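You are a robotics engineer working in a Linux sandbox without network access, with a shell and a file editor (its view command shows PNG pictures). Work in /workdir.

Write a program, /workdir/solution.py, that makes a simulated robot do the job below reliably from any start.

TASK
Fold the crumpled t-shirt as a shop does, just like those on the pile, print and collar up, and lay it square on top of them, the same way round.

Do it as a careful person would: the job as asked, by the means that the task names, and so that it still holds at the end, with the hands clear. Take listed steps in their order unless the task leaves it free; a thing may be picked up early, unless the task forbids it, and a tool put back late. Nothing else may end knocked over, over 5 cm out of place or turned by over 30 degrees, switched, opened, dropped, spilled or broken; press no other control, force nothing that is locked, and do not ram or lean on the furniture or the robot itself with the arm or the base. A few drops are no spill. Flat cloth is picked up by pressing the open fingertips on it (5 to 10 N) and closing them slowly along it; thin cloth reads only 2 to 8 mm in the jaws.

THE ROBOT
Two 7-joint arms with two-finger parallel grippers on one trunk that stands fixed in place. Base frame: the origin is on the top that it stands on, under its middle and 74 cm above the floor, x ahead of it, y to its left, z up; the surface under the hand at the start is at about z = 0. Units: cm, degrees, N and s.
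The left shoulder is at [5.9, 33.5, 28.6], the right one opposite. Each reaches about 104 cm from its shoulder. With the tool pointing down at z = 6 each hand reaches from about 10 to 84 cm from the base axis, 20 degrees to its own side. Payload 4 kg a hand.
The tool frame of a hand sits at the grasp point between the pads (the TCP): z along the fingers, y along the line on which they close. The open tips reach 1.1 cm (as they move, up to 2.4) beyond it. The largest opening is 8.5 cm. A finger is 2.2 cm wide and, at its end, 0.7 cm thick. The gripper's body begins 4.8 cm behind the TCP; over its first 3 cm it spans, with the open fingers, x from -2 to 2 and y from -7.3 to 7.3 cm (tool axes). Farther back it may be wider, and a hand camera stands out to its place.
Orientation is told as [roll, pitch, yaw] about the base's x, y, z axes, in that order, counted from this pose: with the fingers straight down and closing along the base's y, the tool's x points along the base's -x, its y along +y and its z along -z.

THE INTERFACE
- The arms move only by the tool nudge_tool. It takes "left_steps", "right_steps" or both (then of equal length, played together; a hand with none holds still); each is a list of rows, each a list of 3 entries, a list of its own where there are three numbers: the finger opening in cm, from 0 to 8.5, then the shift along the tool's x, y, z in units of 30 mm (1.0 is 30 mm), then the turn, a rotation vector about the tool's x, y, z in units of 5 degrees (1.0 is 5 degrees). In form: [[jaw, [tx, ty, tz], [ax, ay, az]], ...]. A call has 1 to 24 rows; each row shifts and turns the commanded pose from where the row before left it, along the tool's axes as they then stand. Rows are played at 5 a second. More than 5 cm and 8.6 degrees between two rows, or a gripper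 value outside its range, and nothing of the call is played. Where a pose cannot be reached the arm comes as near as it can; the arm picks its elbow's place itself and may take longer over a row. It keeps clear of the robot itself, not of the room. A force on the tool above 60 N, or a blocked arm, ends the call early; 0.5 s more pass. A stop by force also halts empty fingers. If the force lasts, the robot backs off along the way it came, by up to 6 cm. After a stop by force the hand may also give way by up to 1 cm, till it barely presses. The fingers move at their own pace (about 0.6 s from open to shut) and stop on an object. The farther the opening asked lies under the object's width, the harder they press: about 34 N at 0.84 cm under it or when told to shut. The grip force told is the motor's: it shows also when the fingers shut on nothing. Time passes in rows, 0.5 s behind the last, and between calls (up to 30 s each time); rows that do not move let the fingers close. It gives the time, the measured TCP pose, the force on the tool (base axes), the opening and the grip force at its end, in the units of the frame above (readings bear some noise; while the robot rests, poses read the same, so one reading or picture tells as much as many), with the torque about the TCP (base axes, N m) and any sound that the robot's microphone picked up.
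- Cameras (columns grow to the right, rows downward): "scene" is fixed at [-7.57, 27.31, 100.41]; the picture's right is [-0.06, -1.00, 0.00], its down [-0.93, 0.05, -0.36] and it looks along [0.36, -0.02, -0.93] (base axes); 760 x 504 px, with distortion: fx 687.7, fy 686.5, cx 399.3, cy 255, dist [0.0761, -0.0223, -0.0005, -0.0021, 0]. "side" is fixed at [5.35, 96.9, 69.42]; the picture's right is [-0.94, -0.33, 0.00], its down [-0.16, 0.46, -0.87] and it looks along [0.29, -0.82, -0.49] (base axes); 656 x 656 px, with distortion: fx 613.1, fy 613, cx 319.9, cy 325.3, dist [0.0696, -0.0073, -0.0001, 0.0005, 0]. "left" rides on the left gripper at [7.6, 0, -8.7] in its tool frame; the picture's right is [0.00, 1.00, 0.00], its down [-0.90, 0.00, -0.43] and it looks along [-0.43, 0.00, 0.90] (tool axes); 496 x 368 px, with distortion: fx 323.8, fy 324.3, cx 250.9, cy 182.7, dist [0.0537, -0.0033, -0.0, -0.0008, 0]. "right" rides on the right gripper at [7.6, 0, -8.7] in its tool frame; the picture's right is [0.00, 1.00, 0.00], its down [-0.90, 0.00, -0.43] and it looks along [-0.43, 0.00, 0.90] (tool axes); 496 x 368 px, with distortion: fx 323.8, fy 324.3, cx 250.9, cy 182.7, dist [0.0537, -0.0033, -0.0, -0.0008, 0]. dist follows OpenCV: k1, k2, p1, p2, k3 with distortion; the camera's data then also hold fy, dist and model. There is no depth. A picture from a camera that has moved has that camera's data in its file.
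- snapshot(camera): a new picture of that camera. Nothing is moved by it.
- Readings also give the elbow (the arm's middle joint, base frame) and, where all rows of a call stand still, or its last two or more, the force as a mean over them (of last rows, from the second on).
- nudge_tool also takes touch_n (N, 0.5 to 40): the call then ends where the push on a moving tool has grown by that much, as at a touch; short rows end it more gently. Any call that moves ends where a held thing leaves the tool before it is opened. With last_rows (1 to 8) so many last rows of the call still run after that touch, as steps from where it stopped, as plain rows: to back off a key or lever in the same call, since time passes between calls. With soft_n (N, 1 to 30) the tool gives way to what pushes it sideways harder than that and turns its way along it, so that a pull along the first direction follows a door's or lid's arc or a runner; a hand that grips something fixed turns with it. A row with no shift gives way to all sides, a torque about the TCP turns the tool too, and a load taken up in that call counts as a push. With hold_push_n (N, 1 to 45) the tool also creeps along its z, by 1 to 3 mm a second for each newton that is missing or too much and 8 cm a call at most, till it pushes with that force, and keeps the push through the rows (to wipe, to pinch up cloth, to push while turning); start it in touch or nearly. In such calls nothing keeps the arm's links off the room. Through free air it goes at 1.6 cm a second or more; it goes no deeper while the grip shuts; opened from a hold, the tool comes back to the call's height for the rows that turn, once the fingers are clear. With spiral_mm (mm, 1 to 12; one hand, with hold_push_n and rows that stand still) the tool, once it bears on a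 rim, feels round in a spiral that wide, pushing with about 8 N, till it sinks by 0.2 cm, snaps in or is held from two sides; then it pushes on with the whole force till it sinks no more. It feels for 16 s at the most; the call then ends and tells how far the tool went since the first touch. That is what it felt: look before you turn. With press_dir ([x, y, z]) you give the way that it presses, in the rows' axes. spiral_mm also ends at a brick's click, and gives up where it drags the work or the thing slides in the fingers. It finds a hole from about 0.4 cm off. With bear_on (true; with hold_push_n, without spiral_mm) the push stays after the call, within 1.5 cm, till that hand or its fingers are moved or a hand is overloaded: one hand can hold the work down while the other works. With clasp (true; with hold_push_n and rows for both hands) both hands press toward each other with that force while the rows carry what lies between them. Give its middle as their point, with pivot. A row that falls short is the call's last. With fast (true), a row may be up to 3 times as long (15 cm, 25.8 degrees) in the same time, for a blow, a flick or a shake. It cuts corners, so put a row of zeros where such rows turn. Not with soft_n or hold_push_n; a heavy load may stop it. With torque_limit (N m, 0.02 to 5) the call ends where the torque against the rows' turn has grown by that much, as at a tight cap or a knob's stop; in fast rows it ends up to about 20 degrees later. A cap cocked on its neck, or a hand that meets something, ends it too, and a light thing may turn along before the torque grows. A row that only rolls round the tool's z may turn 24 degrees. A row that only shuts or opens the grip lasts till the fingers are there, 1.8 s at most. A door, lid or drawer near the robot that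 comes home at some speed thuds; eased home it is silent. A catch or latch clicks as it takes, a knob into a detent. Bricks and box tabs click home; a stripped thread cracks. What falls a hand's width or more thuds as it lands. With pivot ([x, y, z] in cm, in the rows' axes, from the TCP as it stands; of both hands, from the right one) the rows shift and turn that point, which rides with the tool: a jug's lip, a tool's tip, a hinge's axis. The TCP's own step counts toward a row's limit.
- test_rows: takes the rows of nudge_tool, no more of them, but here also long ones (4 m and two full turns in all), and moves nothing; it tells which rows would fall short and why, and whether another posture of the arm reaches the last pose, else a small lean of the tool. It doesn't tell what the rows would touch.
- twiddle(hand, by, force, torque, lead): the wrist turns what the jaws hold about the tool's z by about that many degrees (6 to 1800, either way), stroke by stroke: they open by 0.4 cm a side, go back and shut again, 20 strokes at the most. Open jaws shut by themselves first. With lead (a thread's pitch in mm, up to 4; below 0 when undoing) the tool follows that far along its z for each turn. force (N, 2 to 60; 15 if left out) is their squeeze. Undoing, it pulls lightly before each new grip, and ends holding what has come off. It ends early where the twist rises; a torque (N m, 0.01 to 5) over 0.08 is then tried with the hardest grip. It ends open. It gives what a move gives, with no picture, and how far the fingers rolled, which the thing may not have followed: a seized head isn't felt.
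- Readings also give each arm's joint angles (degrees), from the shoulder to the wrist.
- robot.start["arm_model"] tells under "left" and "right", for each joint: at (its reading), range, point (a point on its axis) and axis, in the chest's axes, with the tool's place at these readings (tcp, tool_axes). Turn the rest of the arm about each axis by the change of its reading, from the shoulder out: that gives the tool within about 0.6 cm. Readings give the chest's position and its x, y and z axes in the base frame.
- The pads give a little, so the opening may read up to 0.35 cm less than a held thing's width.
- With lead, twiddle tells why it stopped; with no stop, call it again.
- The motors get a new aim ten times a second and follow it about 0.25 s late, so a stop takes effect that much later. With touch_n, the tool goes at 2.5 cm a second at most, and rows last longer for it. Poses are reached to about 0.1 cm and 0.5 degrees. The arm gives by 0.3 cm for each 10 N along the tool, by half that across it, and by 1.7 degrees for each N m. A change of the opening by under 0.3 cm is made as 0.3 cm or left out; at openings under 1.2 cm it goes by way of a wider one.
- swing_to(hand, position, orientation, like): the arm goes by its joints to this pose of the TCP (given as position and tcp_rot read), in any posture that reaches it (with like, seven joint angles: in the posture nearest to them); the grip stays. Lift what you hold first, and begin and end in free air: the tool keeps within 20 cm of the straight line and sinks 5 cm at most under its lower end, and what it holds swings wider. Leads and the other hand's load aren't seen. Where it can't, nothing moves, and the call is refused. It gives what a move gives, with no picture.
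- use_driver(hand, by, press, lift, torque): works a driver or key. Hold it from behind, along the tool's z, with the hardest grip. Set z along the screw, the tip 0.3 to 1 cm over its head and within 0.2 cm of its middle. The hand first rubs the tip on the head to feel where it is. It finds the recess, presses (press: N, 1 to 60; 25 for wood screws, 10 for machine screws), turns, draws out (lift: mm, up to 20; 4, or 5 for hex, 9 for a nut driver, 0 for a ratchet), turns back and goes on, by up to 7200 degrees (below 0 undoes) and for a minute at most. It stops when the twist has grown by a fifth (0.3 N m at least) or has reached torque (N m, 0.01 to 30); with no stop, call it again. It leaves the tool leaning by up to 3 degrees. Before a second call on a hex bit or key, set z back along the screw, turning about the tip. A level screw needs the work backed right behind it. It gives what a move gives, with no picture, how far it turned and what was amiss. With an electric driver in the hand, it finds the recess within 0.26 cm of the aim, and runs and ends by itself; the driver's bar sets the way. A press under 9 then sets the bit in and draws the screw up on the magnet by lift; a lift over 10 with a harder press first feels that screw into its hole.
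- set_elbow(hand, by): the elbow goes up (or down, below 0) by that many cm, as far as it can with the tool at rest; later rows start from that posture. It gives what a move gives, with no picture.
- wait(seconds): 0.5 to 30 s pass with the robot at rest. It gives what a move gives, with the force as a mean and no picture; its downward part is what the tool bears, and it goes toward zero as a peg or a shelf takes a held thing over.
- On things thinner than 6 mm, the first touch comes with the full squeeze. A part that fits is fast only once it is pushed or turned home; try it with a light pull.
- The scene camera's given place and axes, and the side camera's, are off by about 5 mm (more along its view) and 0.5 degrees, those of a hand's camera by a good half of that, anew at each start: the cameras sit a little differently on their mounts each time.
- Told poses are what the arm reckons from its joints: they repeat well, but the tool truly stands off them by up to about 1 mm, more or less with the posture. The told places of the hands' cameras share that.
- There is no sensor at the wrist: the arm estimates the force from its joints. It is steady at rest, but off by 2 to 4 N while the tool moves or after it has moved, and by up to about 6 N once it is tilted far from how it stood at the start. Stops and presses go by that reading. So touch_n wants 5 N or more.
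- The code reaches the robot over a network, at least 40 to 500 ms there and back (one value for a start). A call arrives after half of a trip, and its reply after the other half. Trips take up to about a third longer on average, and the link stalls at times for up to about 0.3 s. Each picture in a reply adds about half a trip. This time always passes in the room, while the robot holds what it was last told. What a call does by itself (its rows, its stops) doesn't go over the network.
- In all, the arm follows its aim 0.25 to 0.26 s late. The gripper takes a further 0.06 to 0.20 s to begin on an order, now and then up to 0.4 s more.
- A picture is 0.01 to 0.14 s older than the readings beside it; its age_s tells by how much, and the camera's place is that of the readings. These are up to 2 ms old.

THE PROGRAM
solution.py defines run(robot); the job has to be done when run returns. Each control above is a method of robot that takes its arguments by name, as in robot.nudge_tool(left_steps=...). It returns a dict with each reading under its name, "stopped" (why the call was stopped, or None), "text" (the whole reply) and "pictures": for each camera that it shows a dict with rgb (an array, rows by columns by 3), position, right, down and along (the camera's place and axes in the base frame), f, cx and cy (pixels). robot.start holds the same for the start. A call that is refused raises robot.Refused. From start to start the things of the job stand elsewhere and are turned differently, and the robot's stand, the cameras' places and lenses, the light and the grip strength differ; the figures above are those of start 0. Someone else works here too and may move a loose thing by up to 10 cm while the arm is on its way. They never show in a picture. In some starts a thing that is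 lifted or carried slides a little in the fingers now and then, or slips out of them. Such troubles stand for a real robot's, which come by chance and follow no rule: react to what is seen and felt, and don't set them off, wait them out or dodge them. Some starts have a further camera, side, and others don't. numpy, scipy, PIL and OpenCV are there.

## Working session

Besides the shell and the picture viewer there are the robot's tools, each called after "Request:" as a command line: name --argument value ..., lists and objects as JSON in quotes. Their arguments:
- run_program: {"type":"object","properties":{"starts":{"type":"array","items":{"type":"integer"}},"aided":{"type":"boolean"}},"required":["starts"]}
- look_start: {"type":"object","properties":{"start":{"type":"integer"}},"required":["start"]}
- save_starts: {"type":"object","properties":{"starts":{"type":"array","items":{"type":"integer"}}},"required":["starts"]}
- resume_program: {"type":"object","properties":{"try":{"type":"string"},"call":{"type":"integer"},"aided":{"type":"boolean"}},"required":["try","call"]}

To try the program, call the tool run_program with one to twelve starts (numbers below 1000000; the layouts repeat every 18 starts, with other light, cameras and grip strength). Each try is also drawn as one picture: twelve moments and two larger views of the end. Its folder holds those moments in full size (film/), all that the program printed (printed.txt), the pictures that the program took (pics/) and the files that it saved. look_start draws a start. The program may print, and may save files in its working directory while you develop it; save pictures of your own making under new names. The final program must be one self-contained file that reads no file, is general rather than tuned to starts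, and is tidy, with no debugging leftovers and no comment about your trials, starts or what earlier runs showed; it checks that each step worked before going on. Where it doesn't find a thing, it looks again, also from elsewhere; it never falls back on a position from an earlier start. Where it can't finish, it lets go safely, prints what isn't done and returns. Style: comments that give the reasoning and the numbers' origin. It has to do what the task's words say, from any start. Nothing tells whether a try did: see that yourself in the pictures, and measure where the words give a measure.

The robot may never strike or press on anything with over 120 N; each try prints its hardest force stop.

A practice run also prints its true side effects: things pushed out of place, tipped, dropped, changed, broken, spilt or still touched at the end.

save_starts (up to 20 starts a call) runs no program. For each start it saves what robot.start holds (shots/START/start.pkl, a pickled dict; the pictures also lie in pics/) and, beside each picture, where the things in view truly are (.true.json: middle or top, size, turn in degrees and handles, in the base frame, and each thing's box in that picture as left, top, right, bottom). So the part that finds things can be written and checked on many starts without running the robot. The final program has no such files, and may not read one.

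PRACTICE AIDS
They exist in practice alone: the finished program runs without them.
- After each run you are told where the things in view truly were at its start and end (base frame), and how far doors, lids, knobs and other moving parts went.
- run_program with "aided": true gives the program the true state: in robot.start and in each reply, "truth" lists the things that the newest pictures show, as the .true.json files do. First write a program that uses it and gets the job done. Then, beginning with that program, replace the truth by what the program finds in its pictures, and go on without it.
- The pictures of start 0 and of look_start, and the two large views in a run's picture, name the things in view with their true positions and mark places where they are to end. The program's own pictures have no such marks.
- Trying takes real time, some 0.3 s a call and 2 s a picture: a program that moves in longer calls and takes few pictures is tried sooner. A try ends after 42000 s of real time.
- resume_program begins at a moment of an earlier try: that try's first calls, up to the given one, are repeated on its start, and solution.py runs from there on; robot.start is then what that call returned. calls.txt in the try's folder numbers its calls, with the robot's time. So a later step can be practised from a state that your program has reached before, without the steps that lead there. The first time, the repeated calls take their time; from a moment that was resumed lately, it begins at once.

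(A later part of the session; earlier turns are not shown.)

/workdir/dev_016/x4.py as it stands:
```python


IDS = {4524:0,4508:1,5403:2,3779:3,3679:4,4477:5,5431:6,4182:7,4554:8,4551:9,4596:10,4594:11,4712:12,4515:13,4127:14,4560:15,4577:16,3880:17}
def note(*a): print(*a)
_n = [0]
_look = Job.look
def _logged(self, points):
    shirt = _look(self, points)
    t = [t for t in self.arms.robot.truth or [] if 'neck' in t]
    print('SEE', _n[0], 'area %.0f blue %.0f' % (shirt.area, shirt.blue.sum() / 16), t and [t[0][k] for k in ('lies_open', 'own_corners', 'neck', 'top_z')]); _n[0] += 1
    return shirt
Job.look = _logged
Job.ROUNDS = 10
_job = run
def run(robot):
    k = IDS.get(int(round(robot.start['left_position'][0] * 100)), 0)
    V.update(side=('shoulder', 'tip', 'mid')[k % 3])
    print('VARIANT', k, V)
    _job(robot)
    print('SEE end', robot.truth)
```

View /workdir/view/a.png

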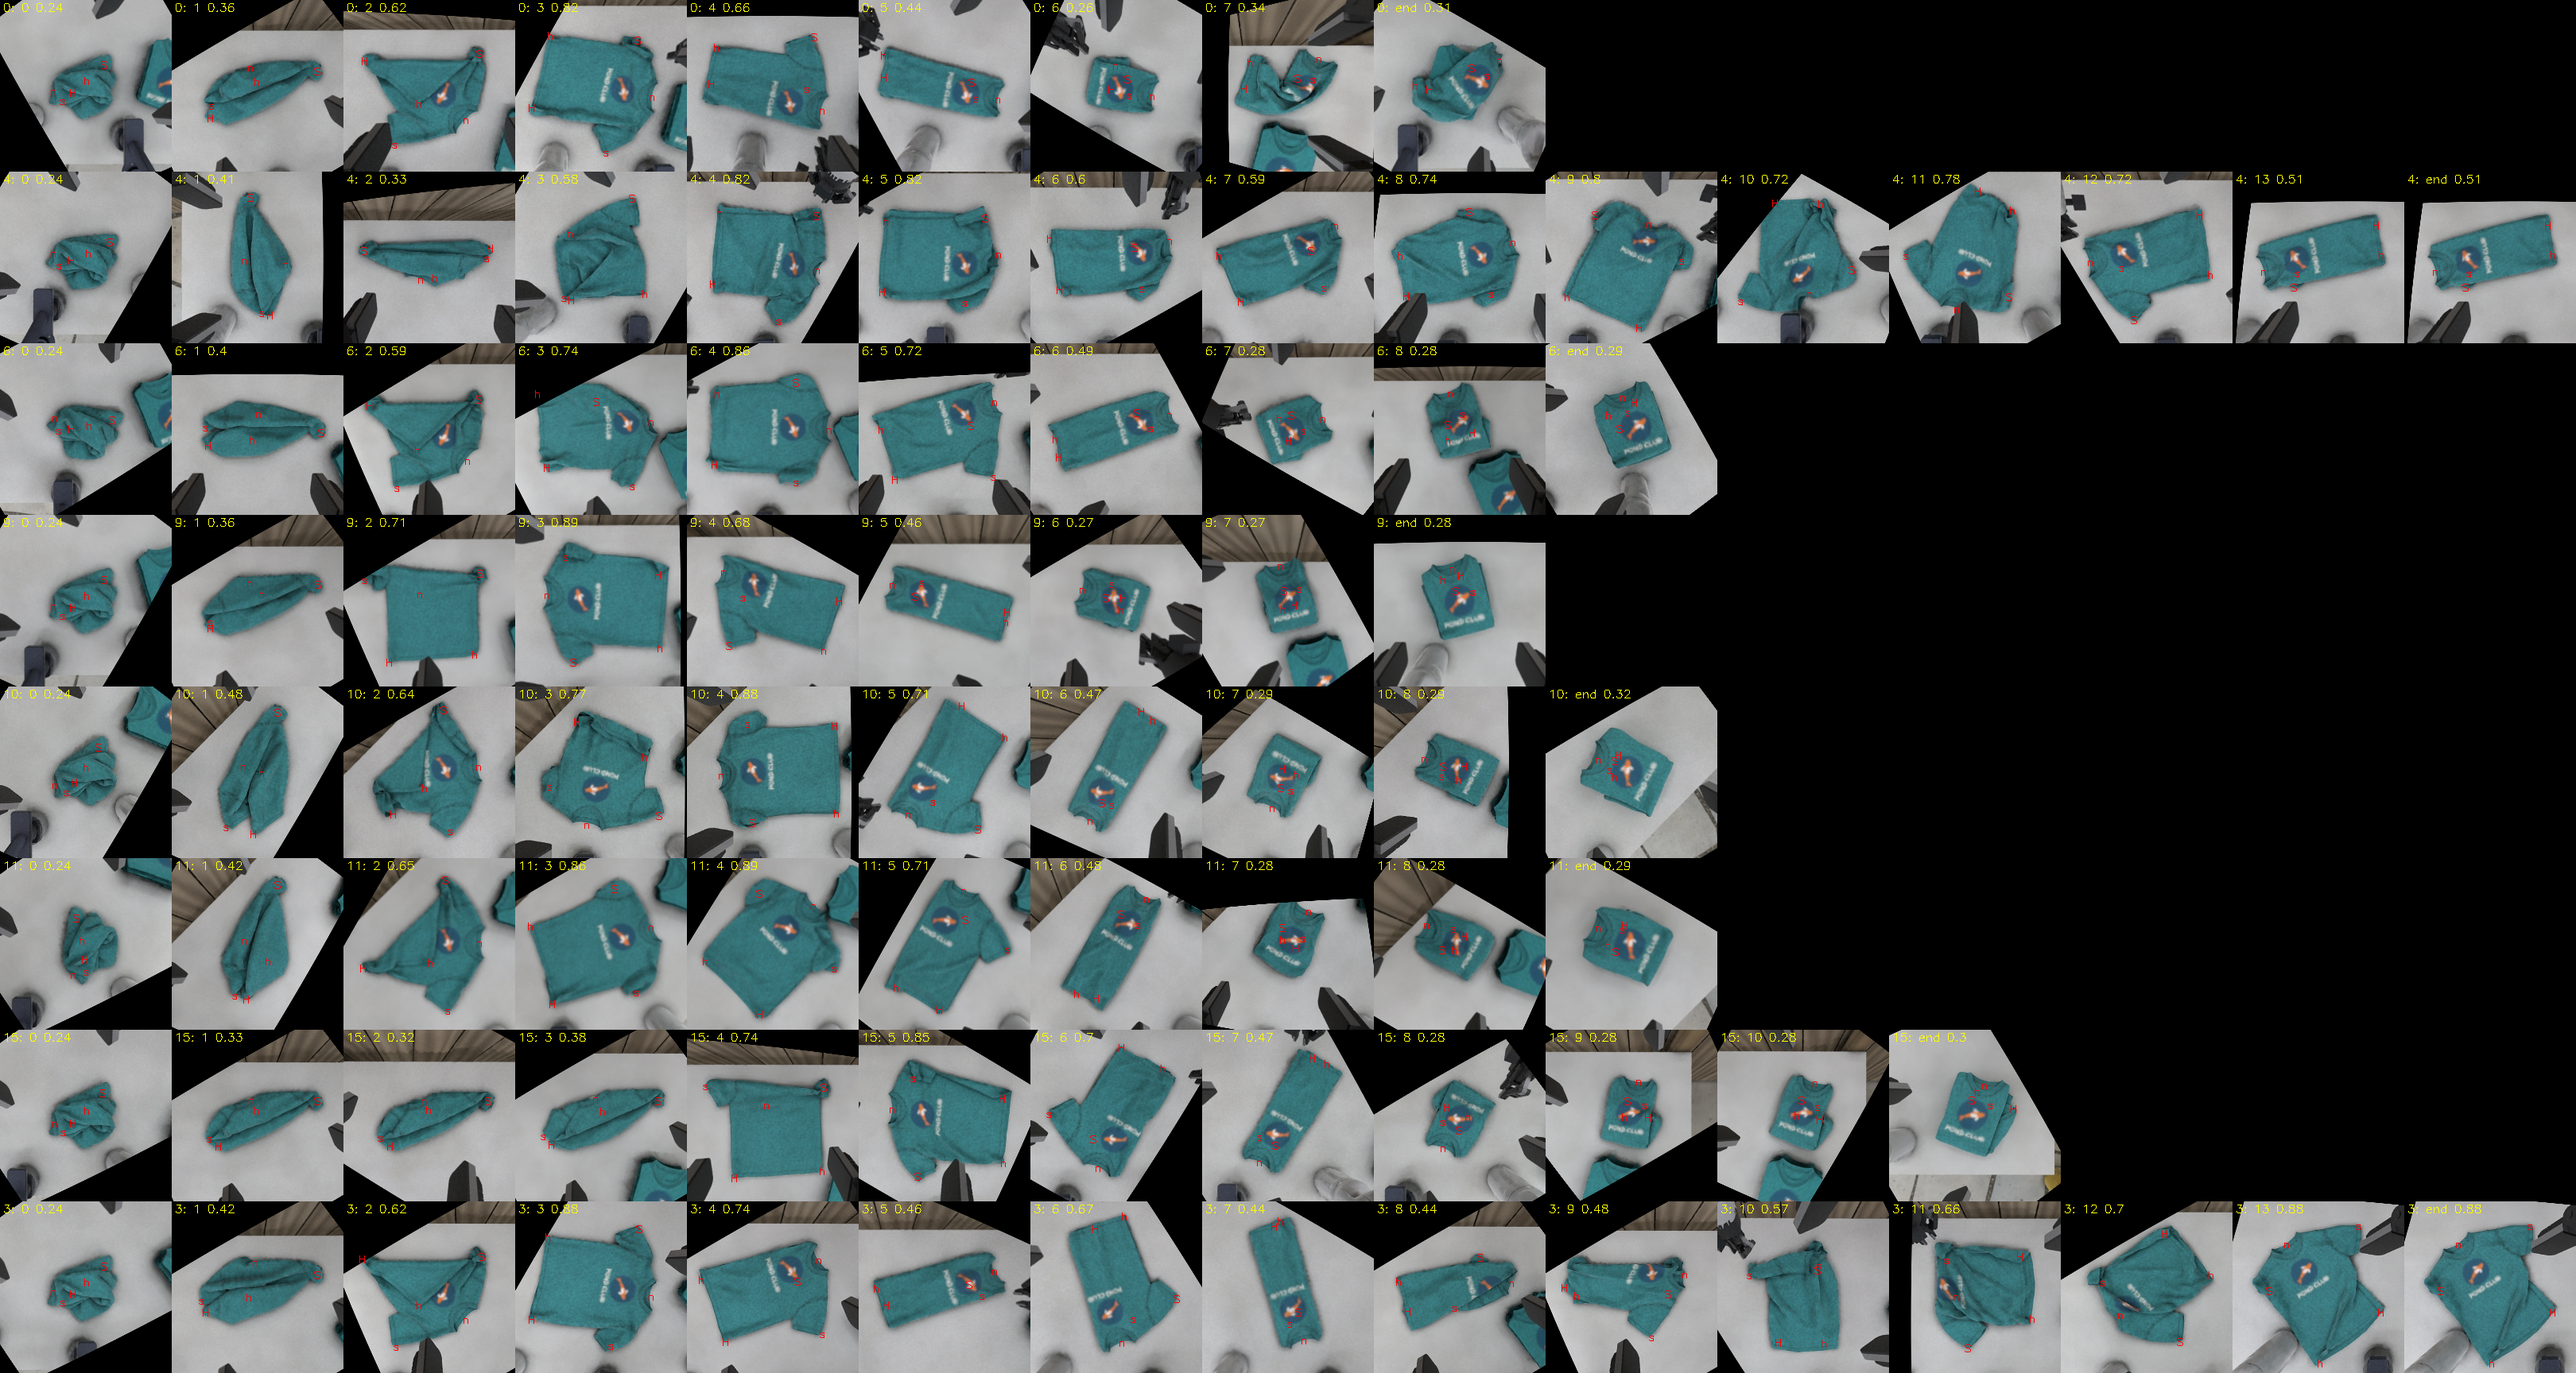

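```bash
cd /workdir && for s in 0 4 6 9 10 11 15 3; do echo == $s; grep -h "FOLD? folded \[-\?1" runs/023_start$s/log.txt | cut -c6-330; done; grep -h '!!' runs/023_start*/log.txt | cut -c1-220 | sort | uniq -c | sort -rn | head -30; cat big.py
```

```text
== 0
 folded [1] flat [-1] skew 2.9 [[17.9, 20.8, 24.4, 23.2, 21.4, 15.5, 15.2, 14.7, 14.2, 13.8, 13.5, 12.9], [7.1, 7.1, 6.9, 6.8, 7.0, 7.0, 6.9, 6.8, 6.8, 6.8, 7.1, 7.7]] [[-1.4, -0.1, -1.2, 0.5, -37.2], [-42.6, -42.5, -42.2, -42.0, -40.3]]
 folded [-1, 1] flat [] skew 0.6 [[7.4, 7.6, 7.5, 7.6, 7.8, 7.7, 7.8, 7.9, 8.0, 8.1, 8.6, 8.7], [6.6, 6.8, 7.0, 7.1, 7.0, 7.3, 7.4, 7.5, 7.5, 7.5, 7.5, 8.0]] [[-6.8, 0.1, -1.0, 0.1, -24.5], [-42.7, -43.0, -42.2, -42.2, -40.7]]
== 4
 folded [-1] flat [] skew 4.4 [[7.7, 8.0, 8.1, 8.1, 7.8, 7.6, 7.7, 7.7, 8.0, 7.8, 7.8, 8.1], [12.0, 14.5, 16.9, 16.4, 14.9, 13.4, 13.8, 14.3, 14.5, 14.7, 14.5, 14.9]] [[-3.9, -2.4, -1.4, -2.5, -3.8], [-42.6, -42.6, -42.4, -41.7, -41.5]]
 folded [1] flat [-1] skew 0.4 [[19.8, 22.7, 23.3, 21.3, 19.5, 15.8, 15.9, 15.8, 15.7, 16.2, 16.5, 16.5], [8.7, 8.7, 8.7, 8.6, 8.5, 8.4, 8.4, 8.5, 8.7, 8.8, 8.8, 8.5]] [[-0.2, 0.7, 0.1, 0.6, -0.2], [-40.4, -40.8, -41.6, -42.0, -42.3]]
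 folded [-1, 1] flat [] skew 0.9 [[7.9, 9.8, 9.1, 8.3, 8.5, 8.7, 8.8, 8.9, 9.0, 9.1, 9.0, 9.1], [8.5, 8.7, 8.8, 8.8, 9.0, 9.1, 9.2, 9.2, 9.2, 9.1, 9.0, 9.0]] [[-0.3, 1.2, 0.7, 0.6, -0.5], [-41.4, -41.2, -41.2, -42.3, -42.5]]
== 6
 folded [-1] flat [1] skew 1.4 [[7.9, 8.0, 8.1, 8.3, 8.3, 8.3, 8.4, 8.4, 8.3, 8.1, 7.9, 7.9], [19.3, 24.1, 23.5, 22.1, 20.7, 16.2, 16.2, 16.3, 16.1, 16.1, 16.2, 16.1]] [[-1.4, 0.7, -0.8, -0.2, -1.2], [-42.3, -42.8, -41.5, -41.3, -41.2]]
 folded [-1, 1] flat [] skew 4.0 [[8.5, 8.7, 8.8, 9.0, 9.2, 9.4, 9.3, 9.3, 9.4, 9.3, 9.3, 9.2], [7.4, 7.4, 7.6, 7.8, 8.0, 8.0, 7.9, 8.0, 8.1, 8.2, 8.0, 7.9]] [[-2.5, 0.0, -1.1, 0.2, -2.2], [-42.5, -42.2, -42.4, -42.5, -42.1]]
== 9
 folded [1] flat [-1] skew 0.4 [[18.3, 22.8, 23.2, 21.6, 19.8, 15.7, 15.8, 15.9, 16.0, 16.1, 16.1, 16.2], [7.4, 7.4, 7.3, 7.1, 6.8, 6.7, 6.8, 7.0, 7.0, 7.2, 7.4, 7.4]] [[-1.4, -0.2, -0.4, 1.0, -40.6], [-42.0, -42.2, -42.7, -42.8, -40.6]]
 folded [-1, 1] flat [] skew 4.2 [[8.0, 7.7, 7.7, 7.6, 7.7, 7.9, 7.9, 7.9, 8.0, 8.1, 8.2, 8.5], [7.4, 7.5, 7.5, 7.5, 7.6, 7.7, 7.8, 7.8, 7.7, 7.7, 7.7, 7.7]] [[-1.7, -0.7, -1.0, 0.0, -9.6], [-42.5, -42.8, -42.7, -42.9, -41.3]]
== 10
 folded [1] flat [-1] skew 2.8 [[20.6, 24.4, 24.3, 22.3, 20.4, 16.2, 16.1, 16.0, 16.1, 16.2, 16.5, 16.6], [7.6, 7.5, 7.6, 7.7, 7.5, 7.5, 7.4, 7.3, 7.4, 7.6, 7.8, 7.9]] [[-0.6, 0.5, -1.0, 0.2, -1.1], [-42.2, -42.4, -42.9, -43.2, -43.2]]
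 folded [-1, 1] flat [] skew 1.5 [[7.6, 7.7, 7.8, 7.8, 7.9, 8.0, 8.0, 8.0, 8.1, 8.3, 8.4, 8.5], [7.8, 8.0, 8.2, 8.3, 8.2, 8.2, 8.4, 8.4, 8.6, 8.7, 8.8, 8.7]] [[-5.8, 0.7, -0.8, 0.0, -2.1], [-42.5, -42.4, -42.3, -43.1, -43.2]]
== 11
 folded [-1] flat [1] skew 0.6 [[7.3, 7.6, 7.8, 7.8, 7.8, 7.9, 7.9, 7.9, 7.8, 7.7, 7.5, 7.1], [20.0, 23.9, 25.2, 23.5, 21.4, 16.2, 16.2, 16.2, 16.1, 16.1, 16.0, 16.0]] [[-7.1, 0.4, 0.1, 1.4, -0.2], [-33.0, -42.5, -40.8, -40.9, -41.0]]
 folded [-1, 1] flat [] skew 1.5 [[8.5, 9.0, 8.9, 8.9, 9.1, 9.3, 9.4, 9.3, 9.2, 9.3, 9.1, 9.2], [7.5, 7.6, 8.1, 8.1, 8.2, 8.4, 8.5, 8.4, 8.3, 8.1, 8.0, 7.9]] [[-2.5, -0.6, -1.0, 0.6, -8.9], [-42.7, -42.5, -41.9, -42.8, -39.3]]
== 15
 folded [-1] flat [1] skew 0.4 [[8.0, 7.7, 7.5, 7.5, 7.2, 6.8, 6.5, 7.4, 7.7, 7.7, 7.7, 7.4], [20.2, 24.4, 24.1, 22.3, 20.3, 15.9, 15.8, 15.7, 15.8, 15.7, 15.6, 15.4]] [[-2.0, -0.6, -1.3, 0.3, -0.8], [-36.2, -41.8, -42.4, -42.0, -41.3]]
 folded [-1, 1] flat [] skew 1.7 [[7.7, 7.8, 7.8, 7.9, 8.0, 8.3, 8.4, 8.6, 8.5, 8.5, 8.5, 8.6], [7.5, 7.5, 7.4, 7.4, 7.4, 7.6, 7.8, 7.9, 8.1, 8.2, 8.2, 8.3]] [[-3.6, -0.4, -1.3, 0.5, -5.4], [-42.6, -42.5, -42.7, -42.9, -42.1]]
== 3
 folded [-1] flat [1] skew 2.9 [[7.9, 7.8, 7.9, 7.9, 8.0, 7.9, 7.8, 7.8, 7.8, 7.8, 7.9, 7.9], [21.2, 24.4, 23.7, 22.1, 20.2, 16.7, 16.9, 17.2, 17.4, 17.6, 17.7, 17.9]] [[-3.0, -1.1, -1.4, -0.3, -1.0], [-42.6, -42.8, -41.9, -41.5, -41.4]]
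 folded [1] flat [] skew 0.7 [[8.3, 8.6, 8.9, 9.0, 9.0, 9.0, 9.1, 9.2, 9.0, 9.3, 9.3, 9.4], [6.9, 7.1, 7.1, 7.0, 7.1, 7.1, 7.2, 7.3, 7.4, 7.5, 7.5, 7.8]] [[-2.6, -1.0, -2.0, -0.9, -33.9], [-43.8, -43.9, -43.6, -43.2, -42.7]]
 folded [1] flat [-1] skew 0.6 [[18.5, 22.0, 24.0, 22.9, 20.8, 16.0, 15.9, 15.6, 15.4, 15.2, 14.9, 14.8], [6.9, 6.8, 6.6, 6.5, 6.6, 6.5, 6.5, 6.4, 6.5, 6.7, 6.8, 6.9]] [[-1.1, 0.1, -1.0, 0.4, -20.0], [-43.1, -43.1, -43.1, -42.5, -20.0]]
     10       !! stopped in row 3 (right hand): the force on the tool changed by as much as was asked; the commanded pose now lies on the row's line, as far along as the tool got
      7       !! stopped in row 2 (right hand): the force on the tool changed by as much as was asked; the commanded pose now lies on the row's line, as far along as the tool got
      3       !! stopped in row 3 (left hand): the force on the tool changed by as much as was asked; the commanded pose now lies on the row's line, as far along as the tool got
      1       !! stopped in row 5 (right hand): the force on the tool changed by as much as was asked; the commanded pose now lies on the row's line, as far along as the tool got
      1       !! stopped in row 4 (right hand): the force on the tool changed by as much as was asked; the commanded pose now lies on the row's line, as far along as the tool got
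      1       !! stopped in row 3 (right hand): the held thing left the tool; the commanded pose is now the measured one
      1       !! stopped in row 3 (left hand): the held thing left the tool; the commanded pose is now the measured one
      1       !! stopped in row 2 (left hand): the force on the tool changed by as much as was asked; the commanded pose now lies on the row's line, as far along as the tool got
      1       !! left hand out of reach, approached as far as the arm can: row 17 (row 17: joint 4 at its end (1 is at the shoulder); short by 2.3 cm and 2.0 degrees)
      1       !! left hand out of reach, approached as far as the arm can: row 16 (row 16: the arm would meet the other arm; short by 1.8 cm and 0.0 degrees)
# big.py run start:see ... : larger top views
from dv import *
from t_t1 import sees
import sys
ims=[]
for a in sys.argv[2:]:
    s,k=a.split(':'); fs=sees(sys.argv[1],s)[int(k)]; c=loadcam(fs[-1] if int(k)<0 else fs[0]); t=[t for t in c['truth'] if 'neck' in t][0]
    C=np.array(t['own_corners']); ang=bearing(np.array(t['neck'][:2])-np.array(t['centre'][:2]))
    ch=Chart(t['centre'][:2],26,8,ang-90); im=ch.warp(c,t['centre'][2]+.3,c['rgb'])[0][::-1]; im=(255*(im.clip(0,255)/255)**.75).astype(np.uint8).copy()
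    for l,p in zip('hHsSn',t['own_corners']+[t['neck']]):
        u,v=ch.pixel(p[:2]); cv2.putText(im,l,(int(u)-4,ch.n-int(v)+4),0,.45,(255,0,0),1)
    for g in range(0,ch.n,40): im[:6,g]=0; im[g,:6]=0
    cv2.putText(im,f"{a} {t['lies_open']} top {t['top_z']}",(9,20),0,.5,(200,0,0),1); ims.append(im)
tile(ims,min(4,len(ims)),'view/a.png')
```

```bash
cd /workdir && python3 big.py 023 0:5 0:6 0:7 15:7 15:8 3:5 3:7 11:3 4:5 4:6
```

```text
(no output)
```

View /workdir/view/a.png

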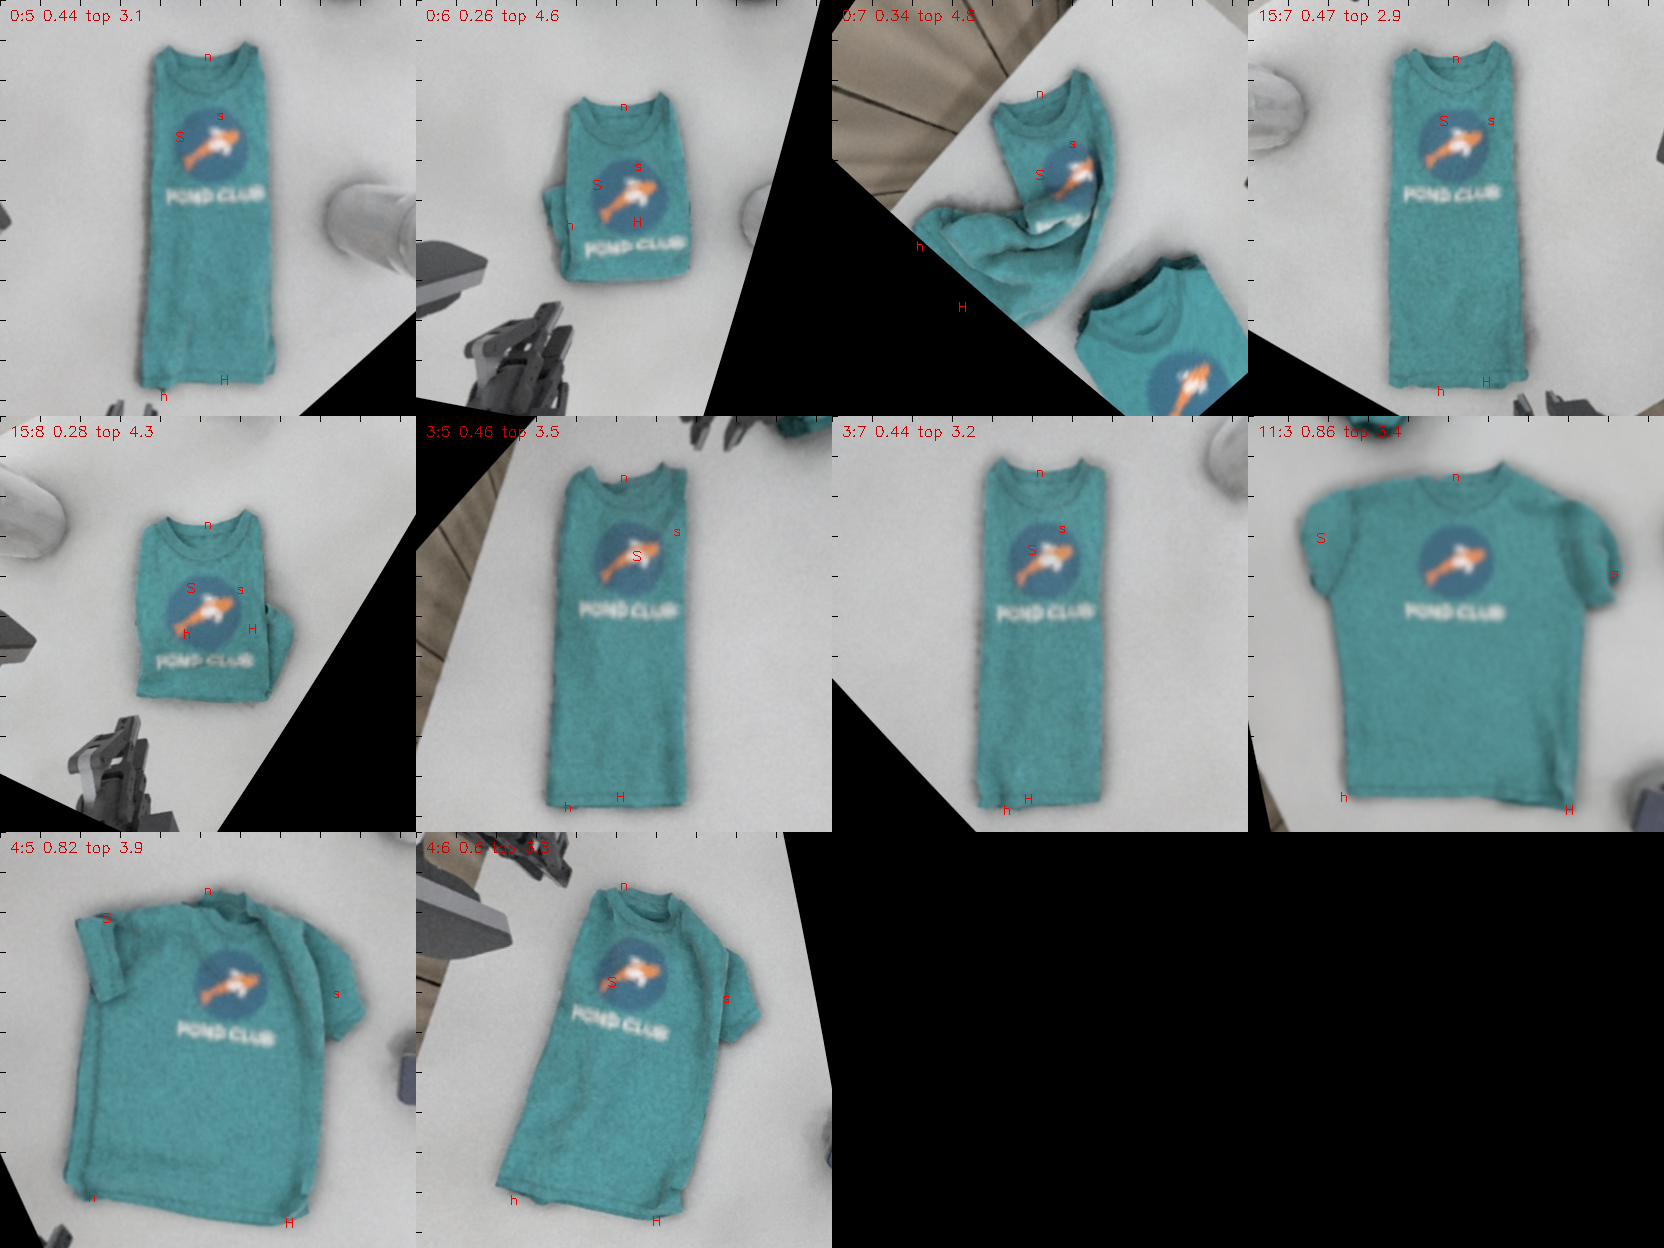

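```bash
cd /workdir && ls && wc -l dev/*.py && cat build.sh && cat dev/x4.py && cat dev/harness.py
```

```text
big.py
build.sh
dev
dev_016
dev_old
dig.sh
dry.py
dv.py
endview.py
fake.py
geo.py
mkres.py
mont.py
pics
pinches.py
raw.py
runs
sheet.py
shots
show.py
solution.py
start0
t_all.py
t_c1.py
t_c2.py
t_f1.py
t_j1.py
t_k.py
t_l1.py
t_l2.py
t_lay.py
t_mask.py
t_p1.py
t_p2.py
t_p3.py
t_pile0.py
t_room.py
t_s.py
t_sw.py
t_t1.py
t_tow.py
t_w1.py
t_wall.py
t_y.py
tables.pkl
view
   280 dev/a_base.py
   102 dev/b_room.py
   248 dev/c_plan.py
   112 dev/d_arms.py
    64 dev/e_eyes.py
   264 dev/f_find.py
   272 dev/g_cloth.py
   173 dev/g_packet.py
   334 dev/h_job.py
    39 dev/harness.py
    69 dev/lib0.py
    23 dev/r_state.py
    11 dev/x1.py
    36 dev/x2.py
    34 dev/x3.py
    17 dev/x4.py
    24 dev/y1.py
    45 dev/y2.py
    25 dev/y3.py
     5 dev/y4.py
    33 dev/y5.py
    22 dev/y6.py
    50 dev/y_lib.py
  2282 total
#!/bin/bash
cd /workdir; cat dev/[a-h]_*.py "$@" dev/harness.py > solution.py; python3 -c "import ast;ast.parse(open('solution.py').read())"


def note(*a): print(*a)
_n = [0]
_look = Job.look
def _logged(self, points):
    shirt = _look(self, points)
    t = [t for t in self.arms.robot.truth or [] if 'neck' in t]
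    print('SEE', _n[0], 'area %.0f blue %.0f' % (shirt.area, shirt.blue.sum() / 16), t and [t[0][k] for k in ('lies_open', 'own_corners', 'neck', 'top_z')]); _n[0] += 1
    return shirt
Job.look = _logged
Job.ROUNDS = 14
Job.ATTEMPTS = 0
_job = run
def run(robot):
    _job(robot)
    print('SEE end', robot.truth)


# ======== development harness (not part of the final program)
import time as _time, pickle as _pickle, traceback as _tb, sys as _sys, builtins as _bi
_log = open('log.txt', 'w'); _t0 = _time.time(); _count = [0]
def print(*a):
    _log.write(' '.join(map(str, a)) + '\n'); _log.flush()
class _Spy:
    def __init__(s, r): s._r = r; s.start = r.start; s.Refused = r.Refused; s.truth = r.start.get('truth')
    def __getattr__(s, name):
        def call(**kw):
            _count[0] += 1
            try: l = getattr(s._r, name)(**kw)
            except s.Refused as e:
                _count[0] -= 1; print('   REFUSED', name, str(e)[:300]); raise
            if l.get('truth'): s.truth = l['truth']
            opts = {k: (len(v) if k.endswith('steps') else np.round(v).tolist() if k == 'like' else v) for k, v in kw.items() if k not in ('position', 'orientation')}
            print(f"   #{_count[0]} {name} {opts} t={l.get('t')} real={_time.time()-_t0:.0f} {l.get('stopped') or ''}")
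            if 't' in l:
                for x in l['text'].splitlines():
                    if not x.startswith(('t:', 'left_', 'right_', 'chest')) and 'allow a turn' not in x: print('      !!', x)
                for h in HANDS:
                    if h + '_steps' in kw or kw.get('hand') == h:
                        print('       ', h, l[h + '_position'], l[h + '_tcp_rot'], 'F', l[h + '_force'], 'gap', l[h + '_finger_gap'], l[h + '_finger_force'], 'q', np.round(l[h + '_joint angles']).astype(int).tolist())
                for t in l.get('truth') or []:
                    if 'neck' in t and name == 'nudge_tool': print('        truth', t['own_corners'], t['neck'], t['lies_open'], t['top_z'])
            return l
        return call
_picture = Arms.picture
def _saving_picture(self, name):
    cam = _picture(self, name)
    _pickle.dump(dict(cam, rgb=cam['rgb'].clip(0, 255).astype(np.uint8), hidden=np.packbits(cam['hidden']), truth=self.robot.truth, name=name), open('cam%03d.pkl' % _count[0], 'wb'))
    return cam
Arms.picture = _saving_picture
_run = run
def run(robot):
    try: _run(_Spy(robot))
    except Exception:
        print(_tb.format_exc()); _bi.print(_tb.format_exc()[-400:])
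```

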